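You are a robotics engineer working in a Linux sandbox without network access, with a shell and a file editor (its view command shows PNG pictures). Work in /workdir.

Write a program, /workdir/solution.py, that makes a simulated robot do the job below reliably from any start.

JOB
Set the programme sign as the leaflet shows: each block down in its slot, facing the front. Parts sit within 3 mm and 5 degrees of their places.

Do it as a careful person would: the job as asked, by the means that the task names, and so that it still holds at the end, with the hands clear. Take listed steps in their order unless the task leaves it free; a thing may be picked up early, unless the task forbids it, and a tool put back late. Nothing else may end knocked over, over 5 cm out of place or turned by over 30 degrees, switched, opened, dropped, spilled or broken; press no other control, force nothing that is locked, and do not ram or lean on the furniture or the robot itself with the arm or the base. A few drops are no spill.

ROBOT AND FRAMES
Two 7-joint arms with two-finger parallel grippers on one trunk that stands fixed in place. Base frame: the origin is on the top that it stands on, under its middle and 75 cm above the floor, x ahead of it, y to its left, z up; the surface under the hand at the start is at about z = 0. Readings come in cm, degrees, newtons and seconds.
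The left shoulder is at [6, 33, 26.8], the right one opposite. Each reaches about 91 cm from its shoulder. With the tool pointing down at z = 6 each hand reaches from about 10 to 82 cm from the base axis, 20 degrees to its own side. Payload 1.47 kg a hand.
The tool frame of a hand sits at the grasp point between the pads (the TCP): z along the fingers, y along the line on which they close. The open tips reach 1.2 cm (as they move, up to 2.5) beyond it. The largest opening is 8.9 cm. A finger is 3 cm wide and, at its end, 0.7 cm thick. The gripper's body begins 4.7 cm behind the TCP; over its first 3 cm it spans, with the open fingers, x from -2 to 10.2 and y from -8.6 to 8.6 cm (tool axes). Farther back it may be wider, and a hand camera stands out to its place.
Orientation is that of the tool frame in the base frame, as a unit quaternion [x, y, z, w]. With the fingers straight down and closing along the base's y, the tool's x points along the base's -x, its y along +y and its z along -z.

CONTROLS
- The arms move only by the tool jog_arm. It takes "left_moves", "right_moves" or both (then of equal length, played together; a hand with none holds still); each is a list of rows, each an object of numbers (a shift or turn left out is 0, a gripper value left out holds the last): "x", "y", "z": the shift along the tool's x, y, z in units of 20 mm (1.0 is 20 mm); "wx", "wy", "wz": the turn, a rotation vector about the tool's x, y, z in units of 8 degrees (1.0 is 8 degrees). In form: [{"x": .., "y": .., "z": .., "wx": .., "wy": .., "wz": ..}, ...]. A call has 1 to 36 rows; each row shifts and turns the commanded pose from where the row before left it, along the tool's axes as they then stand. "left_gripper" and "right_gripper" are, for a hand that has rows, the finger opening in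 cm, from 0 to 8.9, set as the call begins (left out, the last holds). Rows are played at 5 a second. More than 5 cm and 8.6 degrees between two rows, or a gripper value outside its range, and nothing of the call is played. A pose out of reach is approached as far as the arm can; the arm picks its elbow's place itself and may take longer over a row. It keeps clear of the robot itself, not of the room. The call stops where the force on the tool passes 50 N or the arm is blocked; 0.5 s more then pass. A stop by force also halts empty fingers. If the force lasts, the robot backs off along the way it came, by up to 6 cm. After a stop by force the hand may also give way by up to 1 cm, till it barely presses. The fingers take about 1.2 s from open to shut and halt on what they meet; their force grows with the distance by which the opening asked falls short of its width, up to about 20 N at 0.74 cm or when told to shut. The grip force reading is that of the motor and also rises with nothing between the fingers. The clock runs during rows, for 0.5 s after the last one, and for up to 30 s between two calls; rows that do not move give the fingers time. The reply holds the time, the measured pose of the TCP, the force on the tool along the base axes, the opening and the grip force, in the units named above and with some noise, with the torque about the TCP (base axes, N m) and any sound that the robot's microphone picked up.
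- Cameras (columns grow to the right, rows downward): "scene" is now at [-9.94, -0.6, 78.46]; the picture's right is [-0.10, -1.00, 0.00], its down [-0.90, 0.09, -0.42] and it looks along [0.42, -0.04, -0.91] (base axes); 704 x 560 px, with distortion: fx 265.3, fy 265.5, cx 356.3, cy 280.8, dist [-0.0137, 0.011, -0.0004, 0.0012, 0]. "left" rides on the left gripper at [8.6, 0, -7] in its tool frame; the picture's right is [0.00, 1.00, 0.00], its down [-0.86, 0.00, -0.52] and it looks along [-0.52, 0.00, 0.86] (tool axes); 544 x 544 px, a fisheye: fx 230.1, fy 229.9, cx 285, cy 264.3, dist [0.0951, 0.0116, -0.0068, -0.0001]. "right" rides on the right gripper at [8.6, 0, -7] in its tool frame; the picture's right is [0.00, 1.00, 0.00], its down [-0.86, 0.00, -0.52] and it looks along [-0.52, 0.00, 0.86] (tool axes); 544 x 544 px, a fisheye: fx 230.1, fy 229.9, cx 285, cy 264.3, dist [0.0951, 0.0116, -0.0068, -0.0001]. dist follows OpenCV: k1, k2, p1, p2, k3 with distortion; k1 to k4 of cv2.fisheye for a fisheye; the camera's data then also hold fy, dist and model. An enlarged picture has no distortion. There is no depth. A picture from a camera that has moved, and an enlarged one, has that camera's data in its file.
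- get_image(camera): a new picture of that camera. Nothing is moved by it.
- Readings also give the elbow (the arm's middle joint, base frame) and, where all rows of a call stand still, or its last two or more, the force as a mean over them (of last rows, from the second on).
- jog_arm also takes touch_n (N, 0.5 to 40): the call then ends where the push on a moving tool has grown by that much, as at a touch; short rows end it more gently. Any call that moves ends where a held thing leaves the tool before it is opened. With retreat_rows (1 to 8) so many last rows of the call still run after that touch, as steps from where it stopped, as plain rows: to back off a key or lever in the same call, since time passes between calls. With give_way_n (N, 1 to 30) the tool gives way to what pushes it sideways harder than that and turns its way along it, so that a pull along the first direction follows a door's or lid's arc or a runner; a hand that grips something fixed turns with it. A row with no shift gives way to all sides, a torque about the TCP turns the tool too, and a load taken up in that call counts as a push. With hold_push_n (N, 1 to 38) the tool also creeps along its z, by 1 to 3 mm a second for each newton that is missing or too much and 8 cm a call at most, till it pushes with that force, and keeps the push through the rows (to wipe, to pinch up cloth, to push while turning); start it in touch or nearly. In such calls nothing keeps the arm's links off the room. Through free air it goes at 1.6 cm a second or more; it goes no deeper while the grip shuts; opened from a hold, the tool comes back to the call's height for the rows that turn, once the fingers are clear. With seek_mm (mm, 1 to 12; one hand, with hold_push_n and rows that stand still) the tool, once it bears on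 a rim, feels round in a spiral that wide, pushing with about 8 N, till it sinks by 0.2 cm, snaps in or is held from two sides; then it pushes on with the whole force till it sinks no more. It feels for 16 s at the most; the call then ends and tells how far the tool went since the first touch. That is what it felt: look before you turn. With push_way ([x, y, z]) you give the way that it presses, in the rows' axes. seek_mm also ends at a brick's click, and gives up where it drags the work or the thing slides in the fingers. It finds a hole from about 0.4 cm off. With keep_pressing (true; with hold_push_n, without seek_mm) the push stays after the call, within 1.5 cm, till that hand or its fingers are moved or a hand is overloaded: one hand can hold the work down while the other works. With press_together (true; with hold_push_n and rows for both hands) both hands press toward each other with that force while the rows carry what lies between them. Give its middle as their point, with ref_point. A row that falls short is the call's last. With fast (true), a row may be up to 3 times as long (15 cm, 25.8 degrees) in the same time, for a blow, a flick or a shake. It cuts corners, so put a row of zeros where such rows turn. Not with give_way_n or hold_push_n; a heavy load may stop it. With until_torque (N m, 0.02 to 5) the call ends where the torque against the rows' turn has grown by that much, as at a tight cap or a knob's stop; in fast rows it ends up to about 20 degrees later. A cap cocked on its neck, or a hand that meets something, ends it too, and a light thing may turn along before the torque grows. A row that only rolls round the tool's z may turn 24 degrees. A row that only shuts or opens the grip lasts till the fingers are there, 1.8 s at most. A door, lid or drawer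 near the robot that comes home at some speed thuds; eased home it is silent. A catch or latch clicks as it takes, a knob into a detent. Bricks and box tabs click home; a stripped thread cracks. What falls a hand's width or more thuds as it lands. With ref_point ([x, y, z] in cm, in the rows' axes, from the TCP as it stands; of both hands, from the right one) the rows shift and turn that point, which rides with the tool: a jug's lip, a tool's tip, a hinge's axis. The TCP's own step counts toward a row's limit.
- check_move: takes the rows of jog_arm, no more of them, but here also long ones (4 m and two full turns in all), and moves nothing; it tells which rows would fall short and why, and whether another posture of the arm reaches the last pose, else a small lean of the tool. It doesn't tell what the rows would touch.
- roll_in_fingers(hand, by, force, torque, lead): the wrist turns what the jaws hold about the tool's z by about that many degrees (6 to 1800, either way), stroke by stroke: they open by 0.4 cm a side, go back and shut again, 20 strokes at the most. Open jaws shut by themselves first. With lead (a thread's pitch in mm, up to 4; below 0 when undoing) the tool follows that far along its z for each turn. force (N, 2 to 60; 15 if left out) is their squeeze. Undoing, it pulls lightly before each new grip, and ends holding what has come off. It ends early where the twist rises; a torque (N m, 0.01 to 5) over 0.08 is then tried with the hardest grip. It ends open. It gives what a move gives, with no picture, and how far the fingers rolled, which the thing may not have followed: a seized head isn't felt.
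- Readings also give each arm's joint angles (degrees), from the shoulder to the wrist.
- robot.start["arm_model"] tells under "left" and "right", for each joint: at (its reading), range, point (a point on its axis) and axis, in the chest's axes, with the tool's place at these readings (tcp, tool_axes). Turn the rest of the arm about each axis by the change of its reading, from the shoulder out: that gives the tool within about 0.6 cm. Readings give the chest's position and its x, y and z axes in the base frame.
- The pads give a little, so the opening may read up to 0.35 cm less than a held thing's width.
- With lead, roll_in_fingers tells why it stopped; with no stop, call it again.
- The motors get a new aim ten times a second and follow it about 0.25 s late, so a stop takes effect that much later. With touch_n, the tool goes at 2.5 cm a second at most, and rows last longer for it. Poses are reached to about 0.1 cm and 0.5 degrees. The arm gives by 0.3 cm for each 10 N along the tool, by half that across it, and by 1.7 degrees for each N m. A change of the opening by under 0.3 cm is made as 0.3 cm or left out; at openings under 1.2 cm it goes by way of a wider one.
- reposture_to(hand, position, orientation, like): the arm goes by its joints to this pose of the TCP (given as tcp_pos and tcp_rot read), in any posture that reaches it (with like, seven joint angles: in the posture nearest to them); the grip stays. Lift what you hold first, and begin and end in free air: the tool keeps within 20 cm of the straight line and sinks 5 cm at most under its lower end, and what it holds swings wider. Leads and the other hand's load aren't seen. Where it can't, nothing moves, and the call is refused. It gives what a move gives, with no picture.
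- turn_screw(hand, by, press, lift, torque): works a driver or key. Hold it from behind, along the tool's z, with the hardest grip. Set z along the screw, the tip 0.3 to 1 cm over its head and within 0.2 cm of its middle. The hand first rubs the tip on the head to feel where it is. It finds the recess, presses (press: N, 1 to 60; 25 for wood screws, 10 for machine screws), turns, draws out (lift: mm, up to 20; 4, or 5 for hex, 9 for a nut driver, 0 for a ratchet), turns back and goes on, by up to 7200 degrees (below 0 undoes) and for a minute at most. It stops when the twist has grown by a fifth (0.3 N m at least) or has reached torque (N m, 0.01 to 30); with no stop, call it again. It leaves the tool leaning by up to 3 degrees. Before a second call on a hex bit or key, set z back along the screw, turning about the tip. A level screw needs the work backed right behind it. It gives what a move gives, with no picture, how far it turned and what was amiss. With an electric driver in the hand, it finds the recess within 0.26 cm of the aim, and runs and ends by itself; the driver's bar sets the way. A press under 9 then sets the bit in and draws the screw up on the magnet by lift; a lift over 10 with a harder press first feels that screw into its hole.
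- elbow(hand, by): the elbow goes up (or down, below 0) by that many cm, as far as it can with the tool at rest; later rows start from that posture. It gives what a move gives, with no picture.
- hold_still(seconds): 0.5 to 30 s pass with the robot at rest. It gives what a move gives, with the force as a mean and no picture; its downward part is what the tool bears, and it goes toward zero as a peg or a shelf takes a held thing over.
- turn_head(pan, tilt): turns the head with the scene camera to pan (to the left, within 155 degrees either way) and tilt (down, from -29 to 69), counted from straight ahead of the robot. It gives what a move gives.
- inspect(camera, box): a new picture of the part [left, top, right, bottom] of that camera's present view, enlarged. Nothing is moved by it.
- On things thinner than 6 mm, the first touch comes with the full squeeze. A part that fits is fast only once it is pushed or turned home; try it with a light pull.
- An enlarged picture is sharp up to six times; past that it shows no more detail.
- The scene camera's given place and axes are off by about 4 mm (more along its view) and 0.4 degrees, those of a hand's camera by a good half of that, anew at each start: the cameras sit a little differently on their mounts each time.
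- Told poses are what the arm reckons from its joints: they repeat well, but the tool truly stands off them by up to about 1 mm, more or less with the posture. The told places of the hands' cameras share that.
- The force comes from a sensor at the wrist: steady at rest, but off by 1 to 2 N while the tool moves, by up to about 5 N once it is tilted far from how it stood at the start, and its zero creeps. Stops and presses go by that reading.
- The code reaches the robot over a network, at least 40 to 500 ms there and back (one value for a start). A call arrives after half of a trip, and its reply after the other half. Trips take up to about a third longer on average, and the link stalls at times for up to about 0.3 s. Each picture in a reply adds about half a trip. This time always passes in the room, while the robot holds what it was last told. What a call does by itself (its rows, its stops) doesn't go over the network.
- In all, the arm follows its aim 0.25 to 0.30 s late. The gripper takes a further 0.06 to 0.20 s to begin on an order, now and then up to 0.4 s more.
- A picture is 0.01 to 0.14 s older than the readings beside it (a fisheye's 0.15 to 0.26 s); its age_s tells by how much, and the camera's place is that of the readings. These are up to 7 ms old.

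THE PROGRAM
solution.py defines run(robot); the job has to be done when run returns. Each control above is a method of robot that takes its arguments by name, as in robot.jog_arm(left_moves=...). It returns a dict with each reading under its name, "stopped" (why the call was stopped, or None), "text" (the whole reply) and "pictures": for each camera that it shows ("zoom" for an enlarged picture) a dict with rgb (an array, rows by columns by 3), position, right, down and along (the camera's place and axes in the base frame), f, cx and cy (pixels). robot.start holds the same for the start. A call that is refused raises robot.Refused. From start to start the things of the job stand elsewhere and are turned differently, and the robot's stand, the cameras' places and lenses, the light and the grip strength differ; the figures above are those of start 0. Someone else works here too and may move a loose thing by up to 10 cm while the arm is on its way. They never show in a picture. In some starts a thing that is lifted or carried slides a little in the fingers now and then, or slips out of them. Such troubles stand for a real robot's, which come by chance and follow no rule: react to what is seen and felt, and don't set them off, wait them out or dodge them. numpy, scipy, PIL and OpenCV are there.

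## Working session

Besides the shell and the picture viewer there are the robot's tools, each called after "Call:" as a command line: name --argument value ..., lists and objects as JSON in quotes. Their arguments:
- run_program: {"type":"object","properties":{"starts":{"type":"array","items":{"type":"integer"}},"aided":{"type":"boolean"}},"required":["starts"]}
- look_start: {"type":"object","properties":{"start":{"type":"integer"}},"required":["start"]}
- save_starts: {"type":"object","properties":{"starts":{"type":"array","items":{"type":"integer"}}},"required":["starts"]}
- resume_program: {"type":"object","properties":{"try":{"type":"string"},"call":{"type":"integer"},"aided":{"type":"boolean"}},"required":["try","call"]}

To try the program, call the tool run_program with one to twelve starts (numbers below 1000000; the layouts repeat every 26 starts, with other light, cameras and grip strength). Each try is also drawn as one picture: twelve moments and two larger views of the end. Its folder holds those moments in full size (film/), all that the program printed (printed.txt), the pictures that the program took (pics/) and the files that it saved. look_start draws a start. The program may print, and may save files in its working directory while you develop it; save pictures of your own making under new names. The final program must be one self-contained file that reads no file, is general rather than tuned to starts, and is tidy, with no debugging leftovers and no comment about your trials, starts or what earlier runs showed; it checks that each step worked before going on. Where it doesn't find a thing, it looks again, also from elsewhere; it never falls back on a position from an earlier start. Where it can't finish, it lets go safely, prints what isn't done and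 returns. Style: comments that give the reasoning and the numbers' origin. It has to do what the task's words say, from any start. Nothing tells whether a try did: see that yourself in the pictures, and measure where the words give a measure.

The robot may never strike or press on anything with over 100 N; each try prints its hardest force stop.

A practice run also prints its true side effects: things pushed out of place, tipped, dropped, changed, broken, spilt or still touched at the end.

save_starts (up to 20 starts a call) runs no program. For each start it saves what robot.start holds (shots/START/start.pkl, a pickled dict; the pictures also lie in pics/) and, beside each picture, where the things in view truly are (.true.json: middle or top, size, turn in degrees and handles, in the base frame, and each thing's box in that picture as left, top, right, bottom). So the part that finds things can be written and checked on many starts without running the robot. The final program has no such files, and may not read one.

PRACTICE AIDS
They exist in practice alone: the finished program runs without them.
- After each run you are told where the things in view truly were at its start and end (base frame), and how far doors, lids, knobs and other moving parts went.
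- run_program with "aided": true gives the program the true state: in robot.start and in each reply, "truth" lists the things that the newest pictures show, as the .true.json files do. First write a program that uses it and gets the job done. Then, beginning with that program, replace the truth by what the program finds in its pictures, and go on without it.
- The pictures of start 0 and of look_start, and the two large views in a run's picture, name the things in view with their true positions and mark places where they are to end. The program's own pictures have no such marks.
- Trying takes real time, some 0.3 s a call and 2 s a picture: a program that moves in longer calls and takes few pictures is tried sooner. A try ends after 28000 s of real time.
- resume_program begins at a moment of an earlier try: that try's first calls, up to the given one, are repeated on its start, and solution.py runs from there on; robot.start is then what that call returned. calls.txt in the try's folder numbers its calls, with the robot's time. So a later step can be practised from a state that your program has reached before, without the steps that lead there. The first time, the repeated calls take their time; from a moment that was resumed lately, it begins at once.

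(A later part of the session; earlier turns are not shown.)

```bash
cd /workdir; mkdir -p dev; cat > dev/ov.py <<'E'
import pickle,json,cv2,numpy as np
ims=[]
for s in range(26):
    st=pickle.load(open(f'shots/{s}/start.pkl','rb'))
    im=st['pictures']['scene']['rgb'][70:370,170:570][:,:,::-1].copy()
    cv2.putText(im,str(s),(5,25),0,0.9,(0,255,0),2)
    ims.append(im)
    th={}
    for c in ['scene','left','right']:
        for t in json.load(open(f'shots/{s}/pics/000_{c}.true.json'))['things']:
            th[(t['name'],tuple(t['centre']))]=t
    print(s, st['left_tcp_pos'], st['right_tcp_pos'], st['head pan, tilt'], st['left_joint angles'], st['right_joint angles'], st['chest position'])
    for k,t in sorted(th.items(), key=lambda kv:-kv[1]['centre'][1]):
        if 'stand' in t['name'] or 'block' not in t['name']: print('    ',t['name'],t['centre'],t['size'],t['yaw'])
    print('     ',[(t['name'].replace(' block','').replace('letter ','').replace('number ',''),t['centre'][:2],t['yaw']) for k,t in sorted(th.items(), key=lambda kv:-kv[1]['centre'][1]) if 'block' in t['name']])
ims+= [np.zeros_like(ims[0])]*2
cv2.imwrite('dev/ov1.png',np.vstack([np.hstack(ims[i*4:i*4+4]) for i in range(4)]))
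cv2.imwrite('dev/ov2.png',np.vstack([np.hstack(ims[i*4:i*4+4]) for i in range(4,7)]))
E
python3 dev/ov.py
```

```text
0 [46.22, -2.38, 32.96] [37.65, -37.56, 31.35] [-5.7, 65.3] [31.3, 11.7, 11.5, 86.1, -2.3, 82.5, -137.1] [-45.7, -36.5, 27.6, 131.1, 16.1, 82.4, 154.9] [-0.01, -0.02, 26.81]
     stepped sign stand [25.0, -6.1, 3.4] [32.0, 11.0, 6.8] 142.0
      [('l', [28.1, 33.3], -81.0), ('k', [21.2, 29.2], -81.0), ('e', [29.0, 27.5], -81.0), ('s', [36.9, 25.8], -81.0), ('t', [37.8, 20.1], -81.0), ('t', [23.0, 17.8], -81.0), ('colon', [30.9, 16.1], -81.0), ('three', [30.8, -27.2], -90.0), ('a', [23.3, -30.1], -90.0), ('one', [38.3, -30.2], -90.0), ('a', [23.2, -35.9], -90.0), ('zero', [38.2, -36.0], -90.0), ('colon', [23.2, -41.7], -90.0), ('one', [38.2, -41.8], -90.0), ('nine', [30.7, -44.6], -90.0)]
1 [46.19, 3.32, 31.25] [44.2, -36.73, 31.36] [3.3, 64.0] [26.3, 3.9, 10.8, 98.5, -1.1, 77.6, -142.8] [76.3, -47.4, -56.2, 118.7, -37.8, 91.8, -150.5] [0.01, 0.0, 26.81]
     stepped sign stand [23.5, 0.6, 3.4] [32.0, 11.0, 6.8] -99.0
      [('l', [28.3, 39.6], -90.0), ('k', [20.9, 36.7], -90.0), ('e', [28.4, 33.8], -90.0), ('s', [35.9, 31.0], -90.0), ('t', [35.9, 25.2], -90.0), ('t', [20.9, 25.1], -90.0), ('colon', [28.4, 22.2], -90.0), ('three', [27.4, -21.3], -88.0), ('one', [35.0, -23.9], -88.0), ('a', [20.0, -24.4], -88.0), ('zero', [35.2, -29.7], -88.0), ('a', [20.2, -30.2], -88.0), ('one', [35.4, -35.5], -88.0), ('colon', [20.4, -36.0], -88.0), ('nine', [28.0, -38.7], -88.0)]
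2 [44.95, 10.81, 27.26] [44.69, -38.48, 29.28] [2.3, 63.0] [29.3, -5.4, 0.4, 115.6, 0.1, 70.0, -150.4] [-59.2, -24.5, 42.9, 123.0, 16.9, 76.0, 156.8] [0.0, 0.0, 26.81]
     stepped sign stand [26.5, 0.9, 3.4] [32.0, 11.0, 6.8] -93.0
      [('l', [29.5, 39.9], -90.0), ('k', [22.0, 37.0], -90.0), ('e', [29.5, 34.1], -90.0), ('s', [37.0, 31.2], -90.0), ('t', [22.0, 25.4], -90.0), ('t', [37.0, 25.4], -90.0), ('colon', [29.5, 22.5], -90.0), ('three', [30.0, -21.7], -91.0), ('a', [22.4, -24.4], -91.0), ('one', [37.4, -24.8], -91.0), ('a', [22.3, -30.2], -91.0), ('zero', [37.3, -30.6], -91.0), ('colon', [22.1, -36.0], -91.0), ('one', [37.1, -36.3], -91.0), ('nine', [29.6, -39.1], -91.0)]
3 [31.9, -3.37, 36.7] [6.84, -73.02, 27.71] [-7.5, 61.9] [43.1, -5.9, 10.7, 100.5, 1.0, 85.3, -126.3] [-87.8, -14.9, -0.9, 124.3, -0.3, 70.6, 91.4] [0.01, 0.01, 26.8]
     stepped sign stand [29.4, -9.9, 3.4] [32.0, 11.0, 6.8] -84.0
      [('l', [30.8, 29.1], -90.0), ('k', [23.3, 26.2], -90.0), ('e', [30.8, 23.3], -90.0), ('s', [38.3, 20.4], -90.0), ('t', [23.3, 14.6], -90.0), ('t', [38.3, 14.6], -90.0), ('colon', [30.8, 11.7], -90.0), ('three', [28.0, -32.4], -90.0), ('a', [20.5, -35.3], -90.0), ('one', [35.5, -35.3], -90.0), ('a', [20.5, -41.1], -90.0), ('zero', [35.5, -41.1], -90.0), ('colon', [20.5, -46.9], -90.0), ('one', [35.5, -46.9], -90.0), ('nine', [28.0, -49.8], -90.0)]
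4 [46.17, 1.35, 28.97] [44.01, -46.08, 33.86] [-6.5, 64.5] [23.3, 6.6, 15.9, 99.2, -1.9, 74.5, -140.5] [-70.4, -21.5, 42.3, 113.8, 14.4, 82.6, 148.0] [0.0, -0.0, 26.79]
     stepped sign stand [24.6, -4.7, 3.4] [32.0, 11.0, 6.8] -76.0
      [('l', [29.3, 35.2], -90.0), ('k', [21.8, 32.3], -90.0), ('e', [29.3, 29.4], -90.0), ('s', [36.8, 26.4], -90.0), ('t', [21.8, 20.7], -90.0), ('t', [36.8, 20.6], -90.0), ('colon', [29.3, 17.8], -90.0), ('three', [29.5, -27.5], -90.0), ('a', [22.0, -30.4], -90.0), ('one', [37.0, -30.4], -90.0), ('a', [22.0, -36.2], -90.0), ('zero', [37.0, -36.2], -90.0), ('colon', [22.0, -42.0], -90.0), ('one', [37.0, -42.0], -90.0), ('nine', [27.6, -45.5], -91.0)]
5 [46.17, -3.03, 25.7] [36.05, -42.67, 33.35] [-4.4, 64.1] [28.3, 12.9, 15.3, 96.5, -3.7, 71.1, -135.5] [-52.9, -36.2, 25.0, 128.3, 14.5, 85.4, 146.6] [0.01, -0.01, 26.81]
     stepped sign stand [26.8, -4.2, 3.4] [32.0, 11.0, 6.8] 54.0
      [('l', [29.5, 34.9], -90.0), ('k', [22.0, 32.0], -90.0), ('e', [29.5, 29.1], -90.0), ('s', [37.0, 26.2], -90.0), ('t', [22.0, 20.4], -90.0), ('t', [37.0, 20.4], -90.0), ('colon', [29.5, 17.5], -90.0), ('three', [28.1, -26.2], -95.0), ('a', [20.4, -28.5], -95.0), ('one', [35.3, -29.7], -95.0), ('a', [19.9, -34.3], -95.0), ('zero', [34.9, -35.5], -95.0), ('colon', [19.4, -40.1], -95.0), ('one', [34.4, -41.3], -95.0), ('nine', [26.7, -43.6], -95.0)]
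6 [46.18, 2.85, 26.6] [37.06, -27.7, 32.72] [-2.6, 65.6] [24.2, 5.1, 13.2, 104.7, -1.2, 70.3, -142.2] [61.5, -42.6, -35.4, 128.7, -23.1, 88.2, -145.4] [-0.0, 0.01, 26.81]
     stepped sign stand [24.2, -0.3, 3.4] [32.0, 11.0, 6.8] 58.0
      [('l', [27.4, 38.5], -90.0), ('k', [19.9, 35.5], -90.0), ('e', [27.4, 32.7], -90.0), ('s', [35.0, 29.8], -90.0), ('t', [35.0, 24.0], -90.0), ('t', [20.0, 23.9], -90.0), ('colon', [27.5, 21.1], -90.0), ('three', [26.7, -22.2], -90.0), ('one', [34.2, -25.1], -90.0), ('a', [19.2, -25.2], -90.0), ('zero', [34.3, -30.9], -90.0), ('a', [19.3, -31.0], -90.0), ('one', [34.3, -36.7], -90.0), ('colon', [19.3, -36.8], -90.0), ('nine', [26.8, -39.6], -90.0)]
7 [40.65, 22.18, 30.55] [43.75, -15.03, 28.68] [11.3, 65.5] [37.1, -23.8, -16.3, 126.4, -6.7, 76.6, -156.3] [83.3, -19.5, -50.5, 119.1, -15.5, 74.2, -141.3] [0.0, -0.0, 26.82]
     stepped sign stand [20.9, 9.4, 3.4] [32.0, 11.0, 6.8] -90.0
      [('l', [25.1, 48.6], -89.0), ('k', [17.7, 45.6], -89.0), ('e', [25.2, 42.8], -89.0), ('s', [32.7, 39.9], -89.0), ('t', [32.8, 34.1], -89.0), ('t', [17.8, 34.0], -89.0), ('colon', [25.3, 31.2], -89.0), ('three', [23.4, -11.8], -90.0), ('one', [31.0, -14.7], -90.0), ('a', [16.0, -14.8], -90.0), ('zero', [31.0, -20.5], -90.0), ('a', [16.0, -20.6], -90.0), ('one', [31.0, -26.3], -90.0), ('colon', [16.0, -26.4], -90.0), ('nine', [23.5, -29.2], -90.0)]
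8 [38.52, 6.77, 36.6] [35.27, -29.99, 34.21] [3.6, 64.7] [35.8, -11.4, 2.7, 106.4, 0.6, 85.0, -141.6] [60.2, -47.5, -33.9, 128.4, -24.3, 93.4, -145.7] [0.0, -0.02, 26.81]
     stepped sign stand [26.1, 2.8, 3.4] [32.0, 11.0, 6.8] -39.0
      [('l', [29.5, 39.9], -90.0), ('k', [22.0, 37.0], -90.0), ('e', [29.5, 34.1], -90.0), ('s', [37.0, 31.2], -90.0), ('t', [22.0, 25.4], -90.0), ('t', [37.0, 25.4], -90.0), ('colon', [29.5, 22.5], -90.0), ('three', [27.5, -21.0], -95.0), ('a', [19.7, -23.2], -95.0), ('one', [34.7, -24.6], -95.0), ('a', [19.2, -29.0], -95.0), ('zero', [34.2, -30.4], -95.0), ('colon', [18.7, -34.8], -95.0), ('one', [33.6, -36.2], -95.0), ('nine', [25.9, -38.4], -95.0)]
9 [38.65, 6.0, 31.5] [40.85, -37.55, 25.93] [3.1, 64.0] [37.4, -10.7, 1.9, 114.1, 0.4, 76.8, -140.8] [-55.1, -32.8, 39.5, 134.4, 21.1, 73.0, 153.1] [-0.0, 0.0, 26.8]
     stepped sign stand [25.9, 0.5, 3.4] [32.0, 11.0, 6.8] 108.0
      [('l', [29.5, 39.9], -90.0), ('k', [22.0, 37.0], -90.0), ('e', [29.5, 34.1], -90.0), ('s', [37.0, 31.2], -90.0), ('t', [22.0, 25.4], -90.0), ('t', [37.0, 25.4], -90.0), ('colon', [29.5, 22.5], -90.0), ('three', [30.1, -21.8], -92.0), ('a', [22.5, -24.4], -92.0), ('one', [37.5, -25.0], -92.0), ('a', [22.3, -30.2], -92.0), ('zero', [37.3, -30.8], -92.0), ('colon', [22.0, -36.0], -92.0), ('one', [37.0, -36.6], -92.0), ('nine', [29.4, -39.2], -92.0)]
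10 [38.71, -5.93, 28.2] [20.37, -70.42, 36.57] [-6.2, 63.6] [45.3, 5.8, 5.0, 101.1, -0.6, 73.0, -129.7] [-66.2, -14.7, -2.3, 109.6, -0.7, 85.0, 111.6] [0.01, -0.01, 26.79]
     stepped sign stand [24.7, -4.7, 3.4] [32.0, 11.0, 6.8] -122.0
      [('l', [29.5, 34.9], -90.0), ('k', [22.0, 32.0], -90.0), ('e', [29.5, 29.1], -90.0), ('s', [37.0, 26.2], -90.0), ('t', [22.0, 20.4], -90.0), ('t', [37.0, 20.4], -90.0), ('colon', [29.5, 17.5], -90.0), ('three', [27.7, -26.4], -89.0), ('one', [35.2, -29.2], -89.0), ('a', [20.2, -29.5], -89.0), ('zero', [35.3, -35.0], -89.0), ('a', [20.4, -35.3], -89.0), ('one', [35.5, -40.8], -89.0), ('colon', [20.5, -41.1], -89.0), ('nine', [28.0, -43.8], -89.0)]
11 [42.97, 17.19, 27.46] [42.72, -26.67, 35.37] [3.8, 59.4] [39.1, -15.0, -14.4, 124.3, -3.9, 70.3, -153.5] [89.6, -45.2, -51.8, 114.0, -34.1, 96.6, -136.7] [-0.0, -0.0, 26.79]
     stepped sign stand [28.4, 5.7, 3.4] [32.0, 11.0, 6.8] -91.0
      [('l', [29.5, 44.9], -90.0), ('k', [22.0, 42.0], -90.0), ('e', [29.5, 39.1], -90.0), ('s', [37.0, 36.2], -90.0), ('t', [22.0, 30.4], -90.0), ('t', [37.0, 30.4], -90.0), ('colon', [29.5, 27.5], -90.0), ('three', [28.4, -16.6], -93.0), ('a', [20.8, -19.1], -93.0), ('one', [35.8, -19.9], -93.0), ('a', [20.5, -24.9], -93.0), ('zero', [35.4, -25.7], -93.0), ('colon', [20.2, -30.7], -93.0), ('one', [35.1, -31.5], -93.0), ('nine', [27.5, -34.0], -93.0)]
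12 [38.97, 3.42, 30.78] [34.29, -31.05, 35.75] [3.5, 61.6] [37.9, -7.1, 3.8, 111.6, 0.5, 75.5, -138.5] [60.0, -49.5, -32.8, 126.8, -24.5, 97.0, -145.9] [0.01, 0.02, 26.81]
     stepped sign stand [30.7, -0.1, 3.4] [32.0, 11.0, 6.8] 104.0
      [('l', [29.5, 39.9], -90.0), ('k', [22.0, 37.0], -90.0), ('e', [29.5, 34.1], -90.0), ('s', [37.0, 31.2], -90.0), ('t', [22.0, 25.4], -90.0), ('t', [37.0, 25.4], -90.0), ('colon', [29.5, 22.5], -90.0), ('three', [29.5, -22.5], -90.0), ('a', [22.0, -25.4], -90.0), ('one', [37.0, -25.4], -90.0), ('a', [22.0, -31.2], -90.0), ('zero', [37.0, -31.2], -90.0), ('colon', [22.0, -37.0], -90.0), ('one', [37.0, -37.0], -90.0), ('nine', [29.5, -39.9], -90.0)]
13 [45.62, -8.09, 29.13] [18.56, -71.04, 35.65] [-4.1, 59.4] [34.8, 19.1, 14.0, 82.6, -4.5, 78.9, -131.1] [-68.3, -14.9, -2.9, 111.2, -0.7, 83.7, 109.1] [-0.0, 0.01, 26.79]
     stepped sign stand [20.9, -5.4, 3.4] [32.0, 11.0, 6.8] -91.0
      [('l', [24.8, 33.9], -88.0), ('k', [17.4, 30.8], -88.0), ('e', [25.0, 28.1], -88.0), ('s', [32.6, 25.5], -88.0), ('t', [32.8, 19.7], -88.0), ('t', [17.8, 19.2], -88.0), ('colon', [25.3, 16.5], -88.0), ('three', [24.5, -27.5], -90.0), ('a', [17.0, -30.4], -90.0), ('one', [32.0, -30.4], -90.0), ('a', [17.0, -36.2], -90.0), ('zero', [32.0, -36.2], -90.0), ('colon', [17.0, -42.0], -90.0), ('one', [32.0, -42.0], -90.0), ('nine', [24.5, -44.9], -90.0)]
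14 [39.02, 3.75, 30.67] [37.09, -35.04, 32.87] [-2.7, 64.7] [37.5, -7.5, 3.8, 112.2, 0.5, 75.3, -138.9] [72.7, -58.7, -44.1, 126.7, -37.2, 100.5, -141.8] [-0.0, 0.0, 26.8]
     stepped sign stand [26.5, -1.0, 3.4] [32.0, 11.0, 6.8] -128.0
      [('l', [26.4, 39.5], -90.0), ('k', [18.9, 36.6], -90.0), ('e', [26.4, 33.7], -90.0), ('s', [33.9, 30.8], -90.0), ('t', [18.9, 25.0], -90.0), ('t', [33.9, 25.0], -90.0), ('colon', [26.4, 22.1], -90.0), ('three', [29.1, -22.3], -90.0), ('a', [21.6, -25.2], -90.0), ('one', [36.6, -25.2], -90.0), ('a', [21.6, -31.0], -90.0), ('zero', [36.6, -31.0], -90.0), ('colon', [21.6, -36.8], -90.0), ('one', [36.6, -36.8], -90.0), ('nine', [29.1, -39.7], -90.0)]
15 [46.2, 2.97, 29.12] [33.94, -31.48, 34.11] [-2.3, 65.8] [24.4, 4.6, 13.0, 101.2, -1.1, 74.3, -142.4] [58.8, -51.2, -33.2, 130.1, -25.4, 95.5, -145.9] [-0.0, -0.0, 26.79]
     stepped sign stand [24.5, -3.2, 3.4] [32.0, 11.0, 6.8] -30.0
      [('l', [29.7, 37.9], -86.0), ('k', [22.4, 34.5], -86.0), ('e', [30.1, 32.1], -86.0), ('s', [37.8, 29.8], -86.0), ('t', [38.3, 24.0], -86.0), ('t', [23.3, 22.9], -86.0), ('colon', [31.0, 20.6], -86.0), ('three', [29.5, -22.5], -90.0), ('a', [22.0, -25.4], -90.0), ('one', [37.0, -25.4], -90.0), ('a', [22.0, -31.2], -90.0), ('zero', [37.0, -31.2], -90.0), ('colon', [22.0, -37.0], -90.0), ('one', [37.0, -37.0], -90.0), ('nine', [29.5, -39.9], -90.0)]
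16 [52.59, 8.91, 36.56] [41.61, -33.5, 30.84] [2.1, 66.3] [11.8, 10.6, 17.9, 81.9, -3.2, 88.0, -150.5] [68.8, -44.0, -49.3, 124.8, -31.9, 87.9, -149.5] [0.01, -0.01, 26.81]
     stepped sign stand [23.8, -0.5, 3.4] [32.0, 11.0, 6.8] 163.0
      [('l', [28.8, 38.2], -84.0), ('k', [21.6, 34.6], -84.0), ('e', [29.3, 32.4], -84.0), ('s', [37.1, 30.3], -84.0), ('t', [37.7, 24.5], -84.0), ('t', [22.7, 23.0], -84.0), ('colon', [30.5, 20.9], -84.0), ('three', [27.8, -20.9], -81.0), ('one', [33.4, -21.3], -95.0), ('a', [20.8, -25.0], -81.0), ('zero', [36.6, -28.4], -81.0), ('a', [21.7, -30.7], -81.0), ('one', [37.5, -34.1], -81.0), ('colon', [22.7, -36.4], -81.0), ('nine', [30.5, -38.1], -81.0)]
17 [46.22, 3.12, 35.0] [34.62, -30.62, 33.66] [5.8, 66.2] [27.0, 4.6, 10.2, 91.5, -0.8, 83.9, -142.7] [59.4, -49.2, -33.7, 130.1, -25.0, 93.7, -145.7] [0.01, 0.0, 26.79]
     stepped sign stand [24.9, -3.5, 3.4] [32.0, 11.0, 6.8] -145.0
      [('l', [26.1, 39.9], -90.0), ('k', [18.6, 36.9], -90.0), ('e', [26.2, 34.1], -90.0), ('s', [33.7, 31.2], -90.0), ('t', [33.7, 25.4], -90.0), ('t', [18.7, 25.3], -90.0), ('colon', [26.3, 22.5], -90.0), ('three', [29.5, -22.5], -90.0), ('a', [22.0, -25.4], -90.0), ('one', [37.0, -25.4], -90.0), ('a', [22.0, -31.2], -90.0), ('zero', [37.0, -31.2], -90.0), ('colon', [22.0, -37.0], -90.0), ('one', [37.0, -37.0], -90.0), ('nine', [29.5, -39.9], -90.0)]
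18 [38.88, 4.78, 28.02] [43.77, -39.51, 28.84] [2.0, 66.2] [42.0, -8.6, -1.2, 117.7, -0.2, 70.9, -139.2] [-60.2, -26.1, 42.0, 125.0, 17.7, 75.7, 154.4] [0.01, 0.03, 26.78]
     stepped sign stand [24.0, 0.9, 3.4] [32.0, 11.0, 6.8] -150.0
      [('l', [29.2, 39.0], -92.0), ('k', [21.7, 36.3], -92.0), ('e', [29.1, 33.2], -92.0), ('s', [36.5, 30.1], -92.0), ('t', [21.3, 24.7], -92.0), ('t', [36.3, 24.3], -92.0), ('colon', [28.7, 21.6], -92.0), ('three', [30.5, -19.7], 115.0), ('a', [20.7, -23.9], -94.0), ('one', [35.7, -25.0], -94.0), ('a', [20.3, -29.7], -94.0), ('zero', [35.3, -30.8], -94.0), ('colon', [19.9, -35.5], -94.0), ('one', [34.9, -36.5], -94.0), ('nine', [27.2, -38.9], -94.0)]
19 [38.66, 6.21, 33.63] [48.0, -36.74, 26.74] [-1.7, 62.9] [37.0, -11.0, 2.1, 110.9, 0.4, 80.0, -141.1] [80.5, -40.9, -67.0, 119.2, -37.5, 81.6, -153.9] [-0.01, -0.01, 26.8]
     stepped sign stand [29.1, -0.4, 3.4] [32.0, 11.0, 6.8] -80.0
      [('l', [29.5, 39.9], -90.0), ('k', [22.0, 37.0], -90.0), ('e', [29.5, 34.1], -90.0), ('s', [37.0, 31.2], -90.0), ('t', [22.0, 25.4], -90.0), ('t', [37.0, 25.4], -90.0), ('colon', [29.5, 22.5], -90.0), ('three', [29.5, -22.5], -90.0), ('a', [22.0, -25.4], -90.0), ('one', [37.0, -25.4], -90.0), ('a', [22.0, -31.2], -90.0), ('zero', [37.0, -31.2], -90.0), ('colon', [22.0, -37.0], -90.0), ('one', [37.0, -37.0], -90.0), ('nine', [29.5, -39.9], -90.0)]
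20 [46.26, 0.57, 31.84] [43.2, -47.36, 26.52] [-6.8, 65.3] [30.8, 7.5, 8.8, 93.1, -1.2, 79.4, -140.4] [-75.3, -23.0, 47.2, 125.6, 17.6, 71.3, 143.8] [0.0, -0.0, 26.81]
     stepped sign stand [25.4, -4.1, 3.4] [32.0, 11.0, 6.8] -50.0
      [('l', [29.5, 34.9], -90.0), ('k', [22.0, 32.0], -90.0), ('e', [29.5, 29.1], -90.0), ('s', [37.0, 26.2], -90.0), ('t', [22.0, 20.4], -90.0), ('t', [37.0, 20.4], -90.0), ('colon', [29.5, 17.5], -90.0), ('three', [28.6, -26.2], -84.0), ('one', [36.4, -28.3], -84.0), ('a', [21.4, -29.9], -84.0), ('zero', [37.0, -34.1], -84.0), ('a', [22.1, -35.7], -84.0), ('one', [37.6, -39.9], -84.0), ('colon', [22.7, -41.4], -84.0), ('nine', [30.4, -43.5], -84.0)]
21 [46.31, -0.98, 30.51] [32.74, -50.35, 36.8] [-10.7, 64.5] [30.6, 9.6, 10.6, 92.8, -1.8, 77.8, -138.6] [-51.9, -31.3, 13.3, 121.8, 7.0, 88.8, 139.3] [0.01, 0.01, 26.81]
     stepped sign stand [25.8, -13.8, 3.4] [32.0, 11.0, 6.8] -148.0
      [('l', [28.4, 29.6], -89.0), ('k', [20.9, 26.6], -89.0), ('e', [28.5, 23.8], -89.0), ('s', [36.0, 21.1], -89.0), ('t', [36.1, 15.3], -89.0), ('t', [21.1, 15.0], -89.0), ('colon', [28.7, 12.2], -89.0), ('three', [29.5, -32.5], -90.0), ('a', [22.0, -35.4], -90.0), ('one', [37.0, -35.4], -90.0), ('a', [22.0, -41.2], -90.0), ('zero', [37.0, -41.2], -90.0), ('colon', [22.0, -47.0], -90.0), ('one', [37.0, -47.0], -90.0), ('nine', [29.5, -49.9], -90.0)]
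22 [31.9, 3.46, 36.68] [46.0, -47.53, 32.87] [0.4, 62.3] [41.1, -16.4, 6.4, 110.9, 1.7, 85.3, -132.8] [-72.2, -15.7, 45.5, 111.3, 11.3, 80.0, 150.4] [-0.0, -0.01, 26.8]
     stepped sign stand [18.7, -0.3, 3.4] [32.0, 11.0, 6.8] -73.0
      [('l', [24.5, 39.9], -90.0), ('k', [17.0, 37.0], -90.0), ('e', [24.5, 34.1], -90.0), ('s', [32.0, 31.2], -90.0), ('t', [17.0, 25.4], -90.0), ('t', [32.0, 25.4], -90.0), ('colon', [24.5, 22.5], -90.0), ('three', [24.5, -22.5], -90.0), ('a', [17.0, -25.4], -90.0), ('one', [32.0, -25.4], -90.0), ('a', [17.0, -31.2], -90.0), ('zero', [32.0, -31.2], -90.0), ('colon', [17.0, -37.0], -90.0), ('one', [32.0, -37.0], -90.0), ('nine', [24.5, -39.9], -90.0)]
23 [38.83, -5.3, 29.13] [20.89, -70.2, 35.42] [-6.6, 66.2] [44.9, 5.0, 4.7, 100.6, -0.4, 74.5, -130.2] [-65.3, -14.9, -2.5, 111.7, -0.6, 83.2, 112.4] [0.02, 0.0, 26.77]
     stepped sign stand [23.1, -4.2, 3.4] [32.0, 11.0, 6.8] -5.0
      [('l', [28.5, 34.3], -91.0), ('k', [21.0, 31.6], -91.0), ('e', [28.4, 28.5], -91.0), ('s', [35.9, 25.5], -91.0), ('t', [20.8, 20.0], -91.0), ('t', [35.8, 19.7], -91.0), ('colon', [28.2, 16.9], -91.0), ('three', [27.2, -25.9], -84.0), ('one', [34.9, -28.0], -84.0), ('a', [20.0, -29.6], -84.0), ('zero', [35.6, -33.7], -84.0), ('a', [20.7, -35.4], -84.0), ('one', [36.2, -39.5], -84.0), ('colon', [21.3, -41.2], -84.0), ('nine', [29.1, -43.2], -84.0)]
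24 [38.6, -6.78, 34.08] [18.6, -71.01, 36.71] [-2.0, 65.4] [45.7, 7.2, 5.4, 89.8, -0.7, 83.0, -128.9] [-67.6, -14.7, -3.4, 109.4, -0.9, 85.3, 109.1] [0.0, 0.0, 26.8]
     stepped sign stand [24.4, -5.3, 3.4] [32.0, 11.0, 6.8] -92.0
      [('l', [24.3, 34.1], -91.0), ('k', [16.7, 31.3], -91.0), ('e', [24.2, 28.3], -91.0), ('s', [31.7, 25.3], -91.0), ('t', [16.6, 19.7], -91.0), ('t', [31.6, 19.5], -91.0), ('colon', [24.0, 16.7], -91.0), ('three', [26.3, -27.1], 89.0), ('one', [32.1, -29.5], -87.0), ('a', [17.1, -30.2], -87.0), ('zero', [32.3, -35.3], -87.0), ('a', [17.3, -36.0], -87.0), ('one', [32.6, -41.1], -87.0), ('colon', [17.6, -41.8], -87.0), ('nine', [25.3, -44.3], -87.0)]
25 [46.21, -1.36, 36.13] [6.84, -73.04, 31.9] [-12.0, 65.4] [31.6, 11.2, 10.5, 81.4, -2.1, 87.6, -138.0] [-80.1, -15.4, -7.6, 117.8, -2.1, 77.6, 93.1] [0.01, -0.01, 26.8]
     stepped sign stand [24.3, -9.7, 3.4] [32.0, 11.0, 6.8] 165.0
      [('l', [29.9, 28.9], -91.0), ('k', [22.3, 26.2], -91.0), ('e', [29.7, 23.1], -91.0), ('s', [37.2, 20.0], -91.0), ('t', [22.0, 14.6], -91.0), ('t', [37.0, 14.2], -91.0), ('colon', [29.5, 11.5], -91.0), ('three', [28.3, -31.1], -92.0), ('a', [20.7, -33.7], -92.0), ('one', [35.7, -34.2], -92.0), ('a', [20.5, -39.5], -92.0), ('zero', [35.5, -40.0], -92.0), ('colon', [20.3, -45.3], -92.0), ('one', [35.2, -45.8], -92.0), ('nine', [27.6, -48.4], -92.0)]
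```

View /workdir/dev/ov1.png

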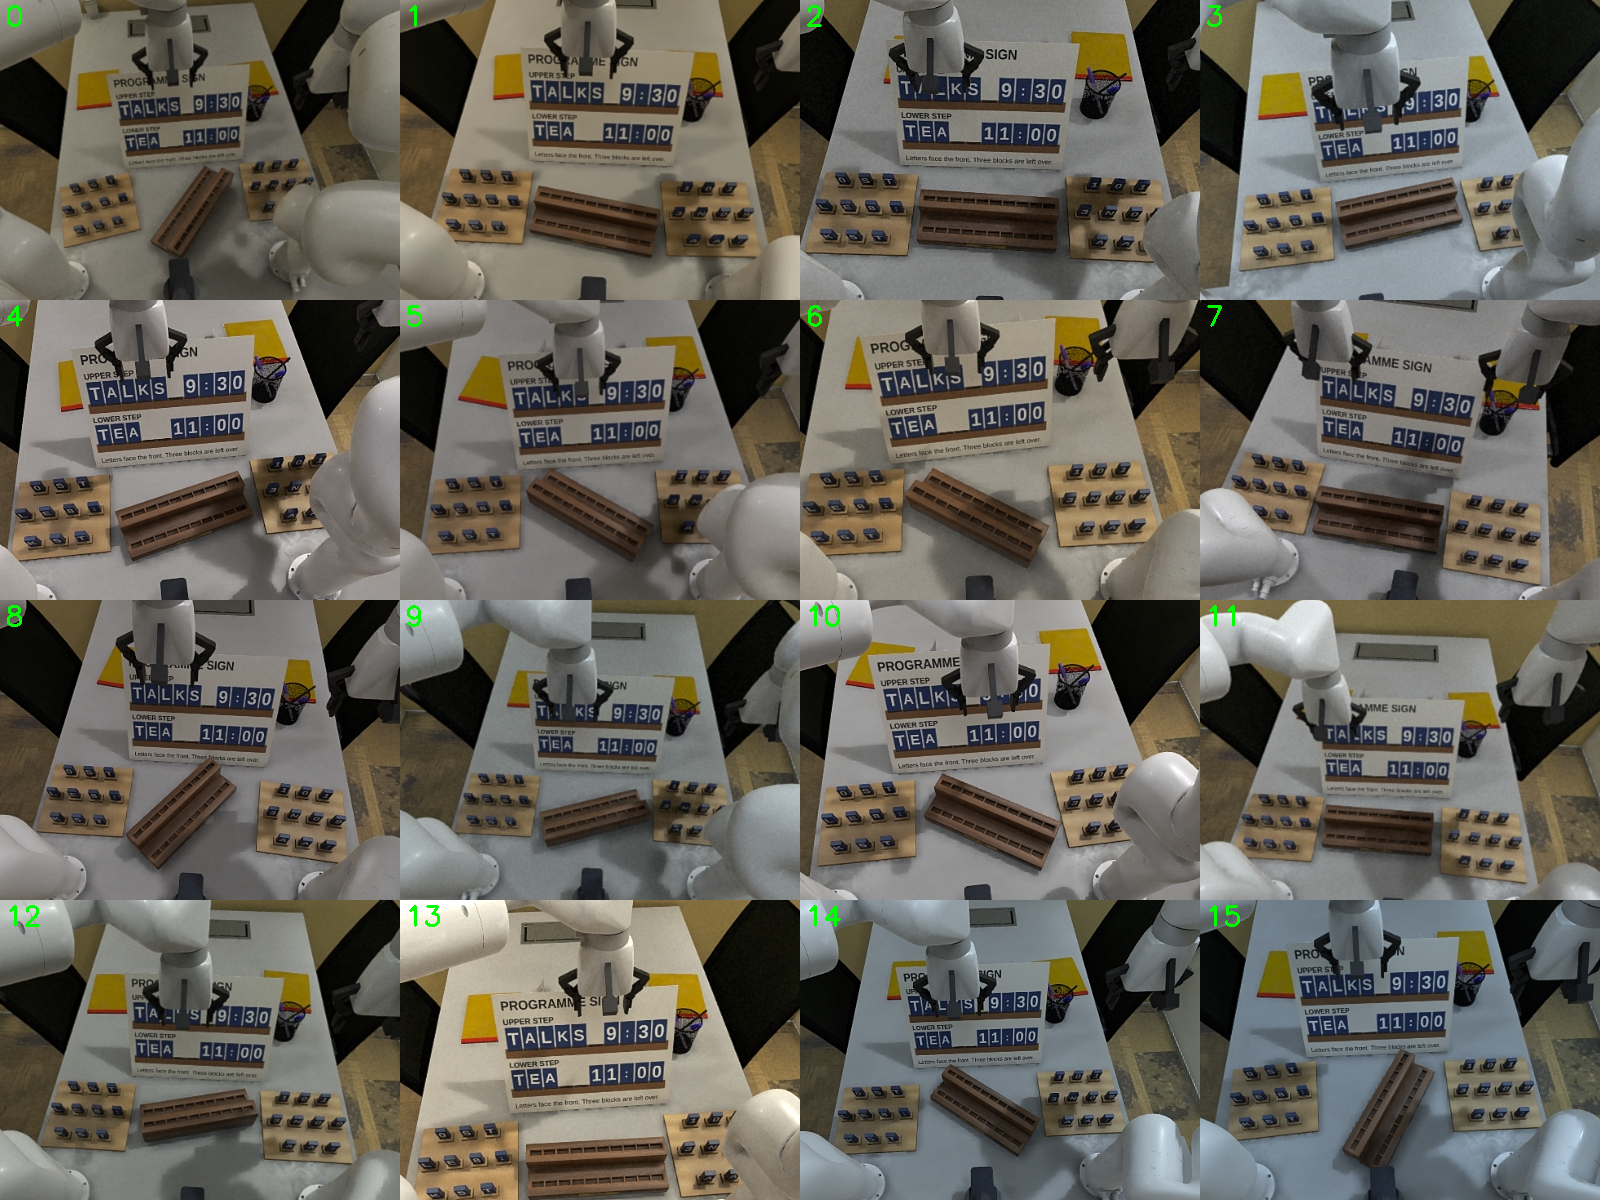

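View /workdir/dev/ov2.png

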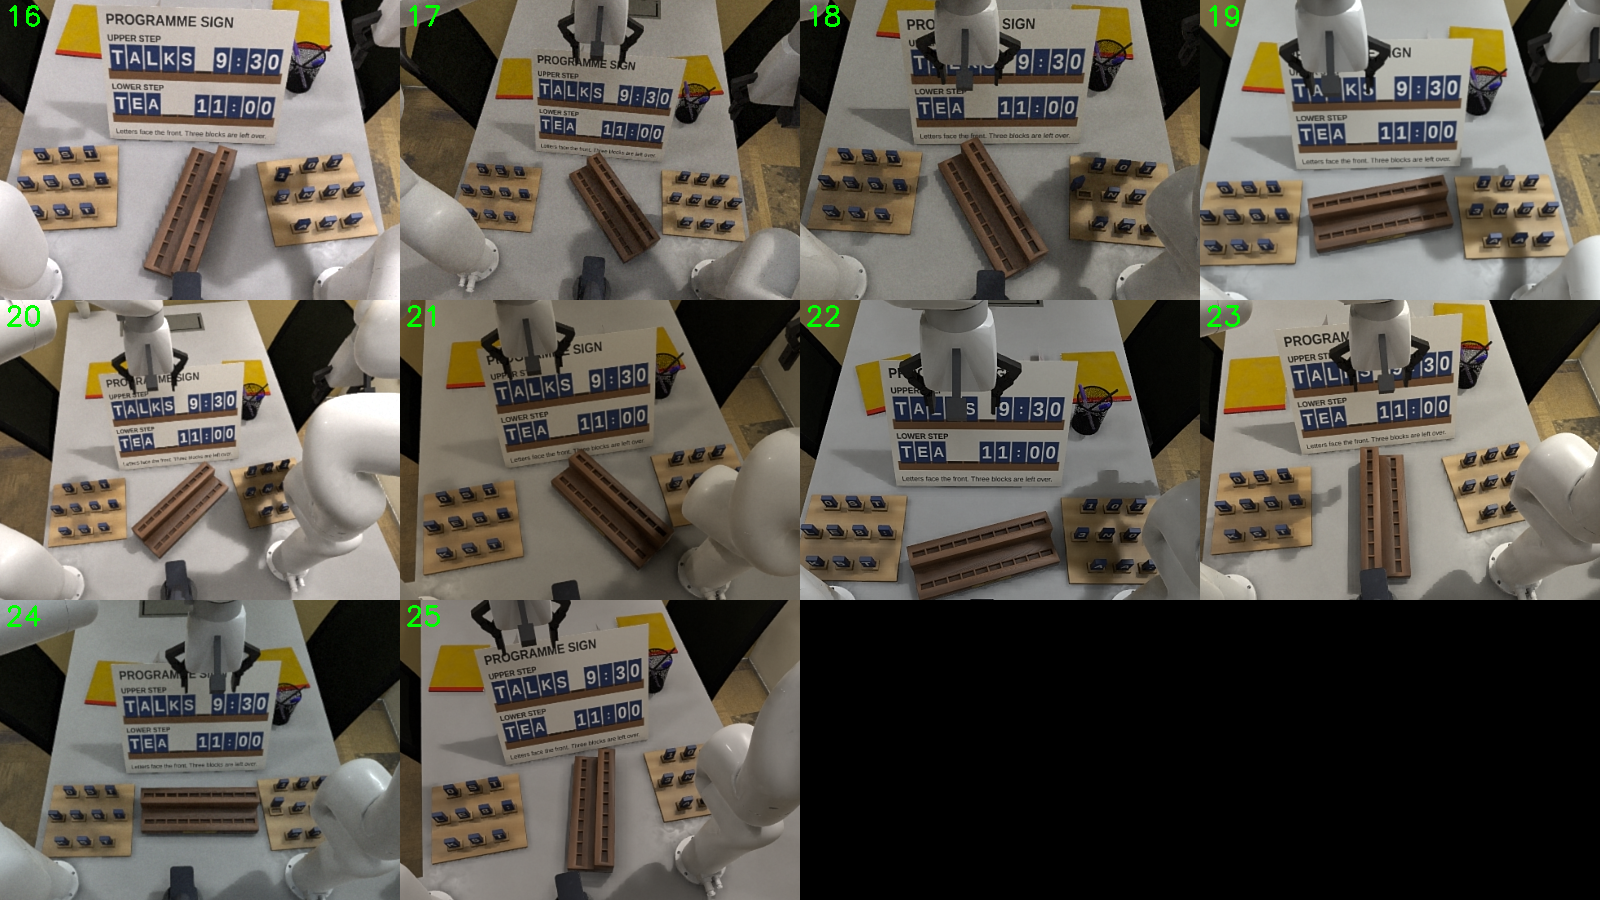

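```bash
cd /workdir; cat > dev/base.py <<'E'
import numpy as np, cv2, pickle
from scipy.spatial.transform import Rotation as Rot

def tool(yaw, tilt=0.0):
    # tool x horizontal direction = yaw (deg)
    R = Rot.from_euler('z', yaw, degrees=True).as_matrix() @ np.diag([1., -1., -1.])
    return R @ Rot.from_euler('y', tilt, degrees=True).as_matrix()

def pose(r, h):
    return np.array(r[h + '_tcp_pos']), Rot.from_quat(r[h + '_tcp_rot']).as_matrix()

def rows_to(p0, R0, p1, R1, step=4.0, astep=8.0):
    rv = Rot.from_matrix(R0.T @ R1).as_rotvec()
    n = max(1, int(np.ceil(max(np.linalg.norm(p1 - p0) / step, np.degrees(np.linalg.norm(rv)) / astep))))
    rows = []
    for i in range(n):
        R = R0 @ Rot.from_rotvec(rv * i / n).as_matrix()
        d = R.T @ (p1 - p0) / n / 2.0
        w = np.degrees(rv) / n / 8.0
        rows.append(dict(zip(('x', 'y', 'z', 'wx', 'wy', 'wz'), map(float, (*d, *w)))))
    return rows

def project(pic, P):
    P = np.asarray(P, float)
    M = np.array([pic['right'], pic['down'], pic['along']])
    c = (P - pic['position']) @ M.T
    x, y, z = c[..., 0], c[..., 1], c[..., 2]
    fy = pic.get('fy', pic['f'])
    m = pic.get('model')
    if m == 'fisheye':
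        r = np.hypot(x, y) + 1e-12
        th = np.arctan2(r, z)
        k = pic['dist']
        s = th * (1 + k[0] * th**2 + k[1] * th**4 + k[2] * th**6 + k[3] * th**8) / r
        u, v = x * s, y * s
    else:
        u, v = x / z, y / z
        if m == 'radial':
            k1, k2, p1, p2, k3 = pic['dist']
            r2 = u * u + v * v
            g = 1 + k1 * r2 + k2 * r2**2 + k3 * r2**3
            u, v = u * g + 2 * p1 * u * v + p2 * (r2 + 2 * u * u), v * g + p1 * (r2 + 2 * v * v) + 2 * p2 * u * v
    return np.stack([pic['f'] * u + pic['cx'], fy * v + pic['cy']], -1)
E
cat dev/base.py > solution.py; cat >> solution.py <<'E'

def run(robot):
    r = robot.start
    log = []
    def keep(r, tag):
        log.append((tag, r)); print(tag, r['t'], {k: (v['rgb'].shape, v['f'], v.get('age_s')) for k, v in r.get('pictures', {}).items()})
        return r
    def go(h, p, R, **kw):
        nonlocal r
        p0, R0 = pose(r, h)
        r = keep(robot.jog_arm(**{h + '_moves': rows_to(p0, R0, np.array(p, float), R)}, **kw), 'go')
        print(r['text'])
    def zoom(cam, box):
        z = keep(robot.inspect(camera=cam, box=[int(v) for v in box]), 'zoom')
        print(z['text'])
        return z
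    go('left', [40, 45, 32], tool(180))
    s = keep(robot.get_image(camera='scene'), 'img')
    print(s['text'])
    pic = s['pictures']['scene']
    for P, w in (([50, 0, 10], 110), ([24, 0, 3], 80), ([28, 31, 3], 60), ([28, -30, 3], 60)):
        c = project(pic, P)
        zoom('scene', [c[0] - w, c[1] - w * .8, c[0] + w, c[1] + w * .8])
    go('left', [28, 31, 20], tool(180))
    keep(robot.get_image(camera='left'), 'img')
    zoom('left', [140, 20, 430, 310])
    print([ (t['name'], t['centre']) for t in r.get('truth', [])])
    pickle.dump(log, open('log.pkl', 'wb'))
E
```

```text
(no output)
```

Call:
run_program --starts '[1]' --aided true

```text
start 1: the program crashed; ended at 4 s after 2 calls; force stops 0; side effects: none; picture: runs/004_start1/film.png
truly, at the start (base frame, cm): stepped sign stand middle [23.5, 0.6, 3.4], turned -99.0 degrees; letter t block middle [20.9, 25.1, 3.2], turned -90.0 degrees; letter a block middle [20.2, -30.2, 3.2], turned -88.0 degrees; letter l block middle [28.3, 39.6, 3.2], turned -90.0 degrees; letter k block middle [20.9, 36.7, 3.2], turned -90.0 degrees; letter s block middle [35.9, 31.0, 3.2], turned -90.0 degrees; number nine block middle [28.0, -38.7, 3.2], turned -88.0 degrees; colon block middle [20.4, -36.0, 3.2], turned -88.0 degrees; number three block middle [27.4, -21.3, 3.2], turned -88.0 degrees; number zero block middle [35.2, -29.7, 3.2], turned -88.0 degrees; letter t block middle [35.9, 25.2, 3.2], turned -90.0 degrees; letter e block middle [28.4, 33.8, 3.2], turned -90.0 degrees; letter a block middle [20.0, -24.4, 3.2], turned -88.0 degrees; number one block middle [35.0, -23.9, 3.2], turned -88.0 degrees; number one block middle [35.4, -35.5, 3.2], turned -88.0 degrees; colon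 block middle [28.4, 22.2, 3.2], turned -90.0 degrees
truly, at the end (base frame, cm): stepped sign stand middle [23.5, 0.6, 3.4], turned -99.0 degrees; letter t block middle [20.9, 25.1, 3.2], turned -90.0 degrees; letter a block middle [20.2, -30.2, 3.2], turned -88.0 degrees; letter l block middle [28.3, 39.6, 3.2], turned -90.0 degrees; letter k block middle [20.9, 36.7, 3.2], turned -90.0 degrees; letter s block middle [35.9, 31.0, 3.2], turned -90.0 degrees; number nine block middle [28.0, -38.7, 3.2], turned -88.0 degrees; colon block middle [20.4, -36.0, 3.2], turned -88.0 degrees; number three block middle [27.4, -21.3, 3.2], turned -88.0 degrees; number zero block middle [35.2, -29.7, 3.2], turned -88.0 degrees; letter t block middle [35.9, 25.2, 3.2], turned -90.0 degrees; letter e block middle [28.4, 33.8, 3.2], turned -90.0 degrees; letter a block middle [20.0, -24.4, 3.2], turned -88.0 degrees; number one block middle [35.0, -23.9, 3.2], turned -88.0 degrees; number one block middle [35.4, -35.5, 3.2], turned -88.0 degrees; colon block middle [28.4, 22.2, 3.2], turned -90.0 degrees
go 3.7 {}
t: 3.7
left_tcp_pos: [40.0, 44.93, 32.05]
left_tcp_rot: [0.001, 1.0, 0.0, 0.0]
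left_wrist_force: [0.2, -0.3, -0.2]
left_moment: [0.05, 0.01, 0.0]
left_grip_width: 8.88
left_grasp_force: 0.1
left_joint angles: [41.0, -36.5, -44.6, 123.1, -24.8, 85.1, -175.3]
left_elbow: [-2.49, 45.21, 52.61]
right_tcp_pos: [44.2, -36.73, 31.36]
right_tcp_rot: [0.0, 1.0, 0.0, 0.001]
right_wrist_force: [-0.1, -0.1, 0.1]
right_moment: [0.01, -0.02, 0.01]
right_grip_width: 8.88
right_grasp_force: 0.0
right_joint angles: [76.3, -47.4, -56.2, 118.8, -37.8, 91.8, -150.5]
right_elbow: [5.6, -53.1, 48.79]
left joints allow a turn about the tool's z of: [50.0, -360.0]
chest position: [0.01, 0.0, 26.81]
chest axes: [[1.0, 0.0, 0.0], [0.0, 1.0, 0.0], [0.0, 0.0, 1.0]]
head pan, tilt: [3.3, 64.0]
Traceback (most recent call last):
  File "solution.py", line 61, in run
    s = keep(robot.get_image(camera='scene'), 'img')
  File "solution.py", line 49, in keep
    log.append((tag, r)); print(tag, r['t'], {k: (v['rgb'].shape, v['f'], v.get('age_s')) for k, v in r.get('pictures', {}).items()})
                                     ~^^^^^
KeyError: 't'
```

```bash
cd /workdir; sed -i "s/print(tag, r\['t'\],/print(tag, r.get('t'), list(r.keys()) if tag != 'go' else '',/" solution.py; ls runs/004_start1 runs/004_start1/*; cat runs/004_start1/calls.txt
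```

```text
runs/004_start1/calls.txt
runs/004_start1/film.png
runs/004_start1/printed.txt
runs/004_start1/solution.py

runs/004_start1:
calls.txt
film
film.png
pics
printed.txt
solution.py

runs/004_start1/film:
00_0s.png
01_0s.png
02_0s.png
03_4s.png
04_4s.png
05_4s.png
06_4s.png
07_4s.png
08_4s.png
09_4s.png
10_4s.png
11_4s.png

runs/004_start1/pics:
000_left.json
000_left.png
000_right.json
000_right.png
000_scene.json
000_scene.png
002_scene.json
002_scene.png
1 3.7 s jog_arm
2 3.8 s get_image
```

Call:
run_program --starts '[1]' --aided true

```text
start 1: the program ran to its end; ended at 8 s after 9 calls; force stops 0; side effects: none; picture: runs/005_start1/film.png
truly, at the start (base frame, cm): stepped sign stand middle [23.5, 0.6, 3.4], turned -99.0 degrees; letter t block middle [20.9, 25.1, 3.2], turned -90.0 degrees; letter a block middle [20.2, -30.2, 3.2], turned -88.0 degrees; letter l block middle [28.3, 39.6, 3.2], turned -90.0 degrees; letter k block middle [20.9, 36.7, 3.2], turned -90.0 degrees; letter s block middle [35.9, 31.0, 3.2], turned -90.0 degrees; number nine block middle [28.0, -38.7, 3.2], turned -88.0 degrees; colon block middle [20.4, -36.0, 3.2], turned -88.0 degrees; number three block middle [27.4, -21.3, 3.2], turned -88.0 degrees; number zero block middle [35.2, -29.7, 3.2], turned -88.0 degrees; letter t block middle [35.9, 25.2, 3.2], turned -90.0 degrees; letter e block middle [28.4, 33.8, 3.2], turned -90.0 degrees; letter a block middle [20.0, -24.4, 3.2], turned -88.0 degrees; number one block middle [35.0, -23.9, 3.2], turned -88.0 degrees; number one block middle [35.4, -35.5, 3.2], turned -88.0 degrees; colon block middle [28.4, 22.2, 3.2], turned -90.0 degrees
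truly, at the end (base frame, cm): stepped sign stand middle [23.5, 0.6, 3.4], turned -99.0 degrees; letter t block middle [20.9, 25.1, 3.2], turned -90.0 degrees; letter a block middle [20.2, -30.2, 3.2], turned -88.0 degrees; letter l block middle [28.3, 39.6, 3.2], turned -90.0 degrees; letter k block middle [20.9, 36.7, 3.2], turned -90.0 degrees; letter s block middle [35.9, 31.0, 3.2], turned -90.0 degrees; number nine block middle [28.0, -38.7, 3.2], turned -88.0 degrees; colon block middle [20.4, -36.0, 3.2], turned -88.0 degrees; number three block middle [27.4, -21.3, 3.2], turned -88.0 degrees; number zero block middle [35.2, -29.7, 3.2], turned -88.0 degrees; letter t block middle [35.9, 25.2, 3.2], turned -90.0 degrees; letter e block middle [28.4, 33.8, 3.2], turned -90.0 degrees; letter a block middle [20.0, -24.4, 3.2], turned -88.0 degrees; number one block middle [35.0, -23.9, 3.2], turned -88.0 degrees; number one block middle [35.4, -35.5, 3.2], turned -88.0 degrees; colon block middle [28.4, 22.2, 3.2], turned -90.0 degrees
((560, 704, 3), 317.4, 0.09)}
taken
zoom None ['stopped', 'text', '3.19 times; it has an f, cx and cy of its own', 'truth', 'pictures'] {'zoom': ((563, 704, 3), 1012.4, 0.069)}
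3.19 times; it has an f, cx and cy of its own
zoom None ['stopped', 'text', '4.39 times; it has an f, cx and cy of its own', 'truth', 'pictures'] {'zoom': ((563, 704, 3), 1393.9, 0.082)}
4.39 times; it has an f, cx and cy of its own
zoom None ['stopped', 'text', '5.83 times; it has an f, cx and cy of its own', 'truth', 'pictures'] {'zoom': ((563, 704, 3), 1849.4, 0.094)}
5.83 times; it has an f, cx and cy of its own
zoom None ['stopped', 'text', '5.85 times; it has an f, cx and cy of its own', 'truth', 'pictures'] {'zoom': ((563, 704, 3), 1858.2, 0.097)}
5.85 times; it has an f, cx and cy of its own
go 7.2  {}
t: 7.2
left_tcp_pos: [28.02, 31.12, 19.97]
left_tcp_rot: [0.001, 1.0, 0.0, 0.002]
left_wrist_force: [0.1, 0.1, -0.3]
left_moment: [-0.02, 0.01, 0.0]
left_grip_width: 8.88
left_grasp_force: 0.0
left_joint angles: [40.7, -61.5, -29.4, 161.1, -26.3, 78.1, -148.7]
left_elbow: [-10.22, 50.32, 44.8]
right_tcp_pos: [44.2, -36.73, 31.36]
right_tcp_rot: [0.0, 1.0, 0.0, 0.001]
right_wrist_force: [0.0, 0.0, -0.1]
right_moment: [-0.01, 0.0, 0.0]
right_grip_width: 8.88
right_grasp_force: 0.0
right_joint angles: [76.3, -47.4, -56.2, 118.8, -37.8, 91.8, -150.5]
right_elbow: [5.6, -53.1, 48.79]
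left joints allow a turn about the tool's z of: [70.0, -360.0]
chest position: [0.01, 0.0, 26.81]
chest axes: [[1.0, 0.0, 0.0], [0.0, 1.0, 0.0], [0.0, 0.0, 1.0]]
head pan, tilt: [3.3, 64.0]
img None ['stopped', 'text', 'taken', 'truth', 'pictures'] {'left': ((544, 544, 3), 230.1, 0.223)}
zoom None ['stopped', 'text', '1.17 times; it has an f, cx and cy of its own', 'truth', 'pictures'] {'zoom': ((544, 544, 3), 269.6, 0.236)}
1.17 times; it has an f, cx and cy of its own
[('stepped sign stand', [23.5, 0.6, 3.4]), ('letter t block', [20.9, 25.1, 3.2]), ('letter a block', [20.2, -30.2, 3.2]), ('letter l block', [28.3, 39.6, 3.2]), ('letter k block', [20.9, 36.7, 3.2]), ('letter s block', [35.9, 31.0, 3.2]), ('number nine block', [28.0, -38.7, 3.2]), ('colon block', [20.4, -36.0, 3.2]), ('number three block', [27.4, -21.3, 3.2]), ('number zero block', [35.2, -29.7, 3.2]), ('letter t block', [35.9, 25.2, 3.2]), ('letter e block', [28.4, 33.8, 3.2]), ('letter a block', [20.0, -24.4, 3.2]), ('number one block', [35.0, -23.9, 3.2]), ('number one block', [35.4, -35.5, 3.2]), ('colon block', [28.4, 22.2, 3.2])]
```

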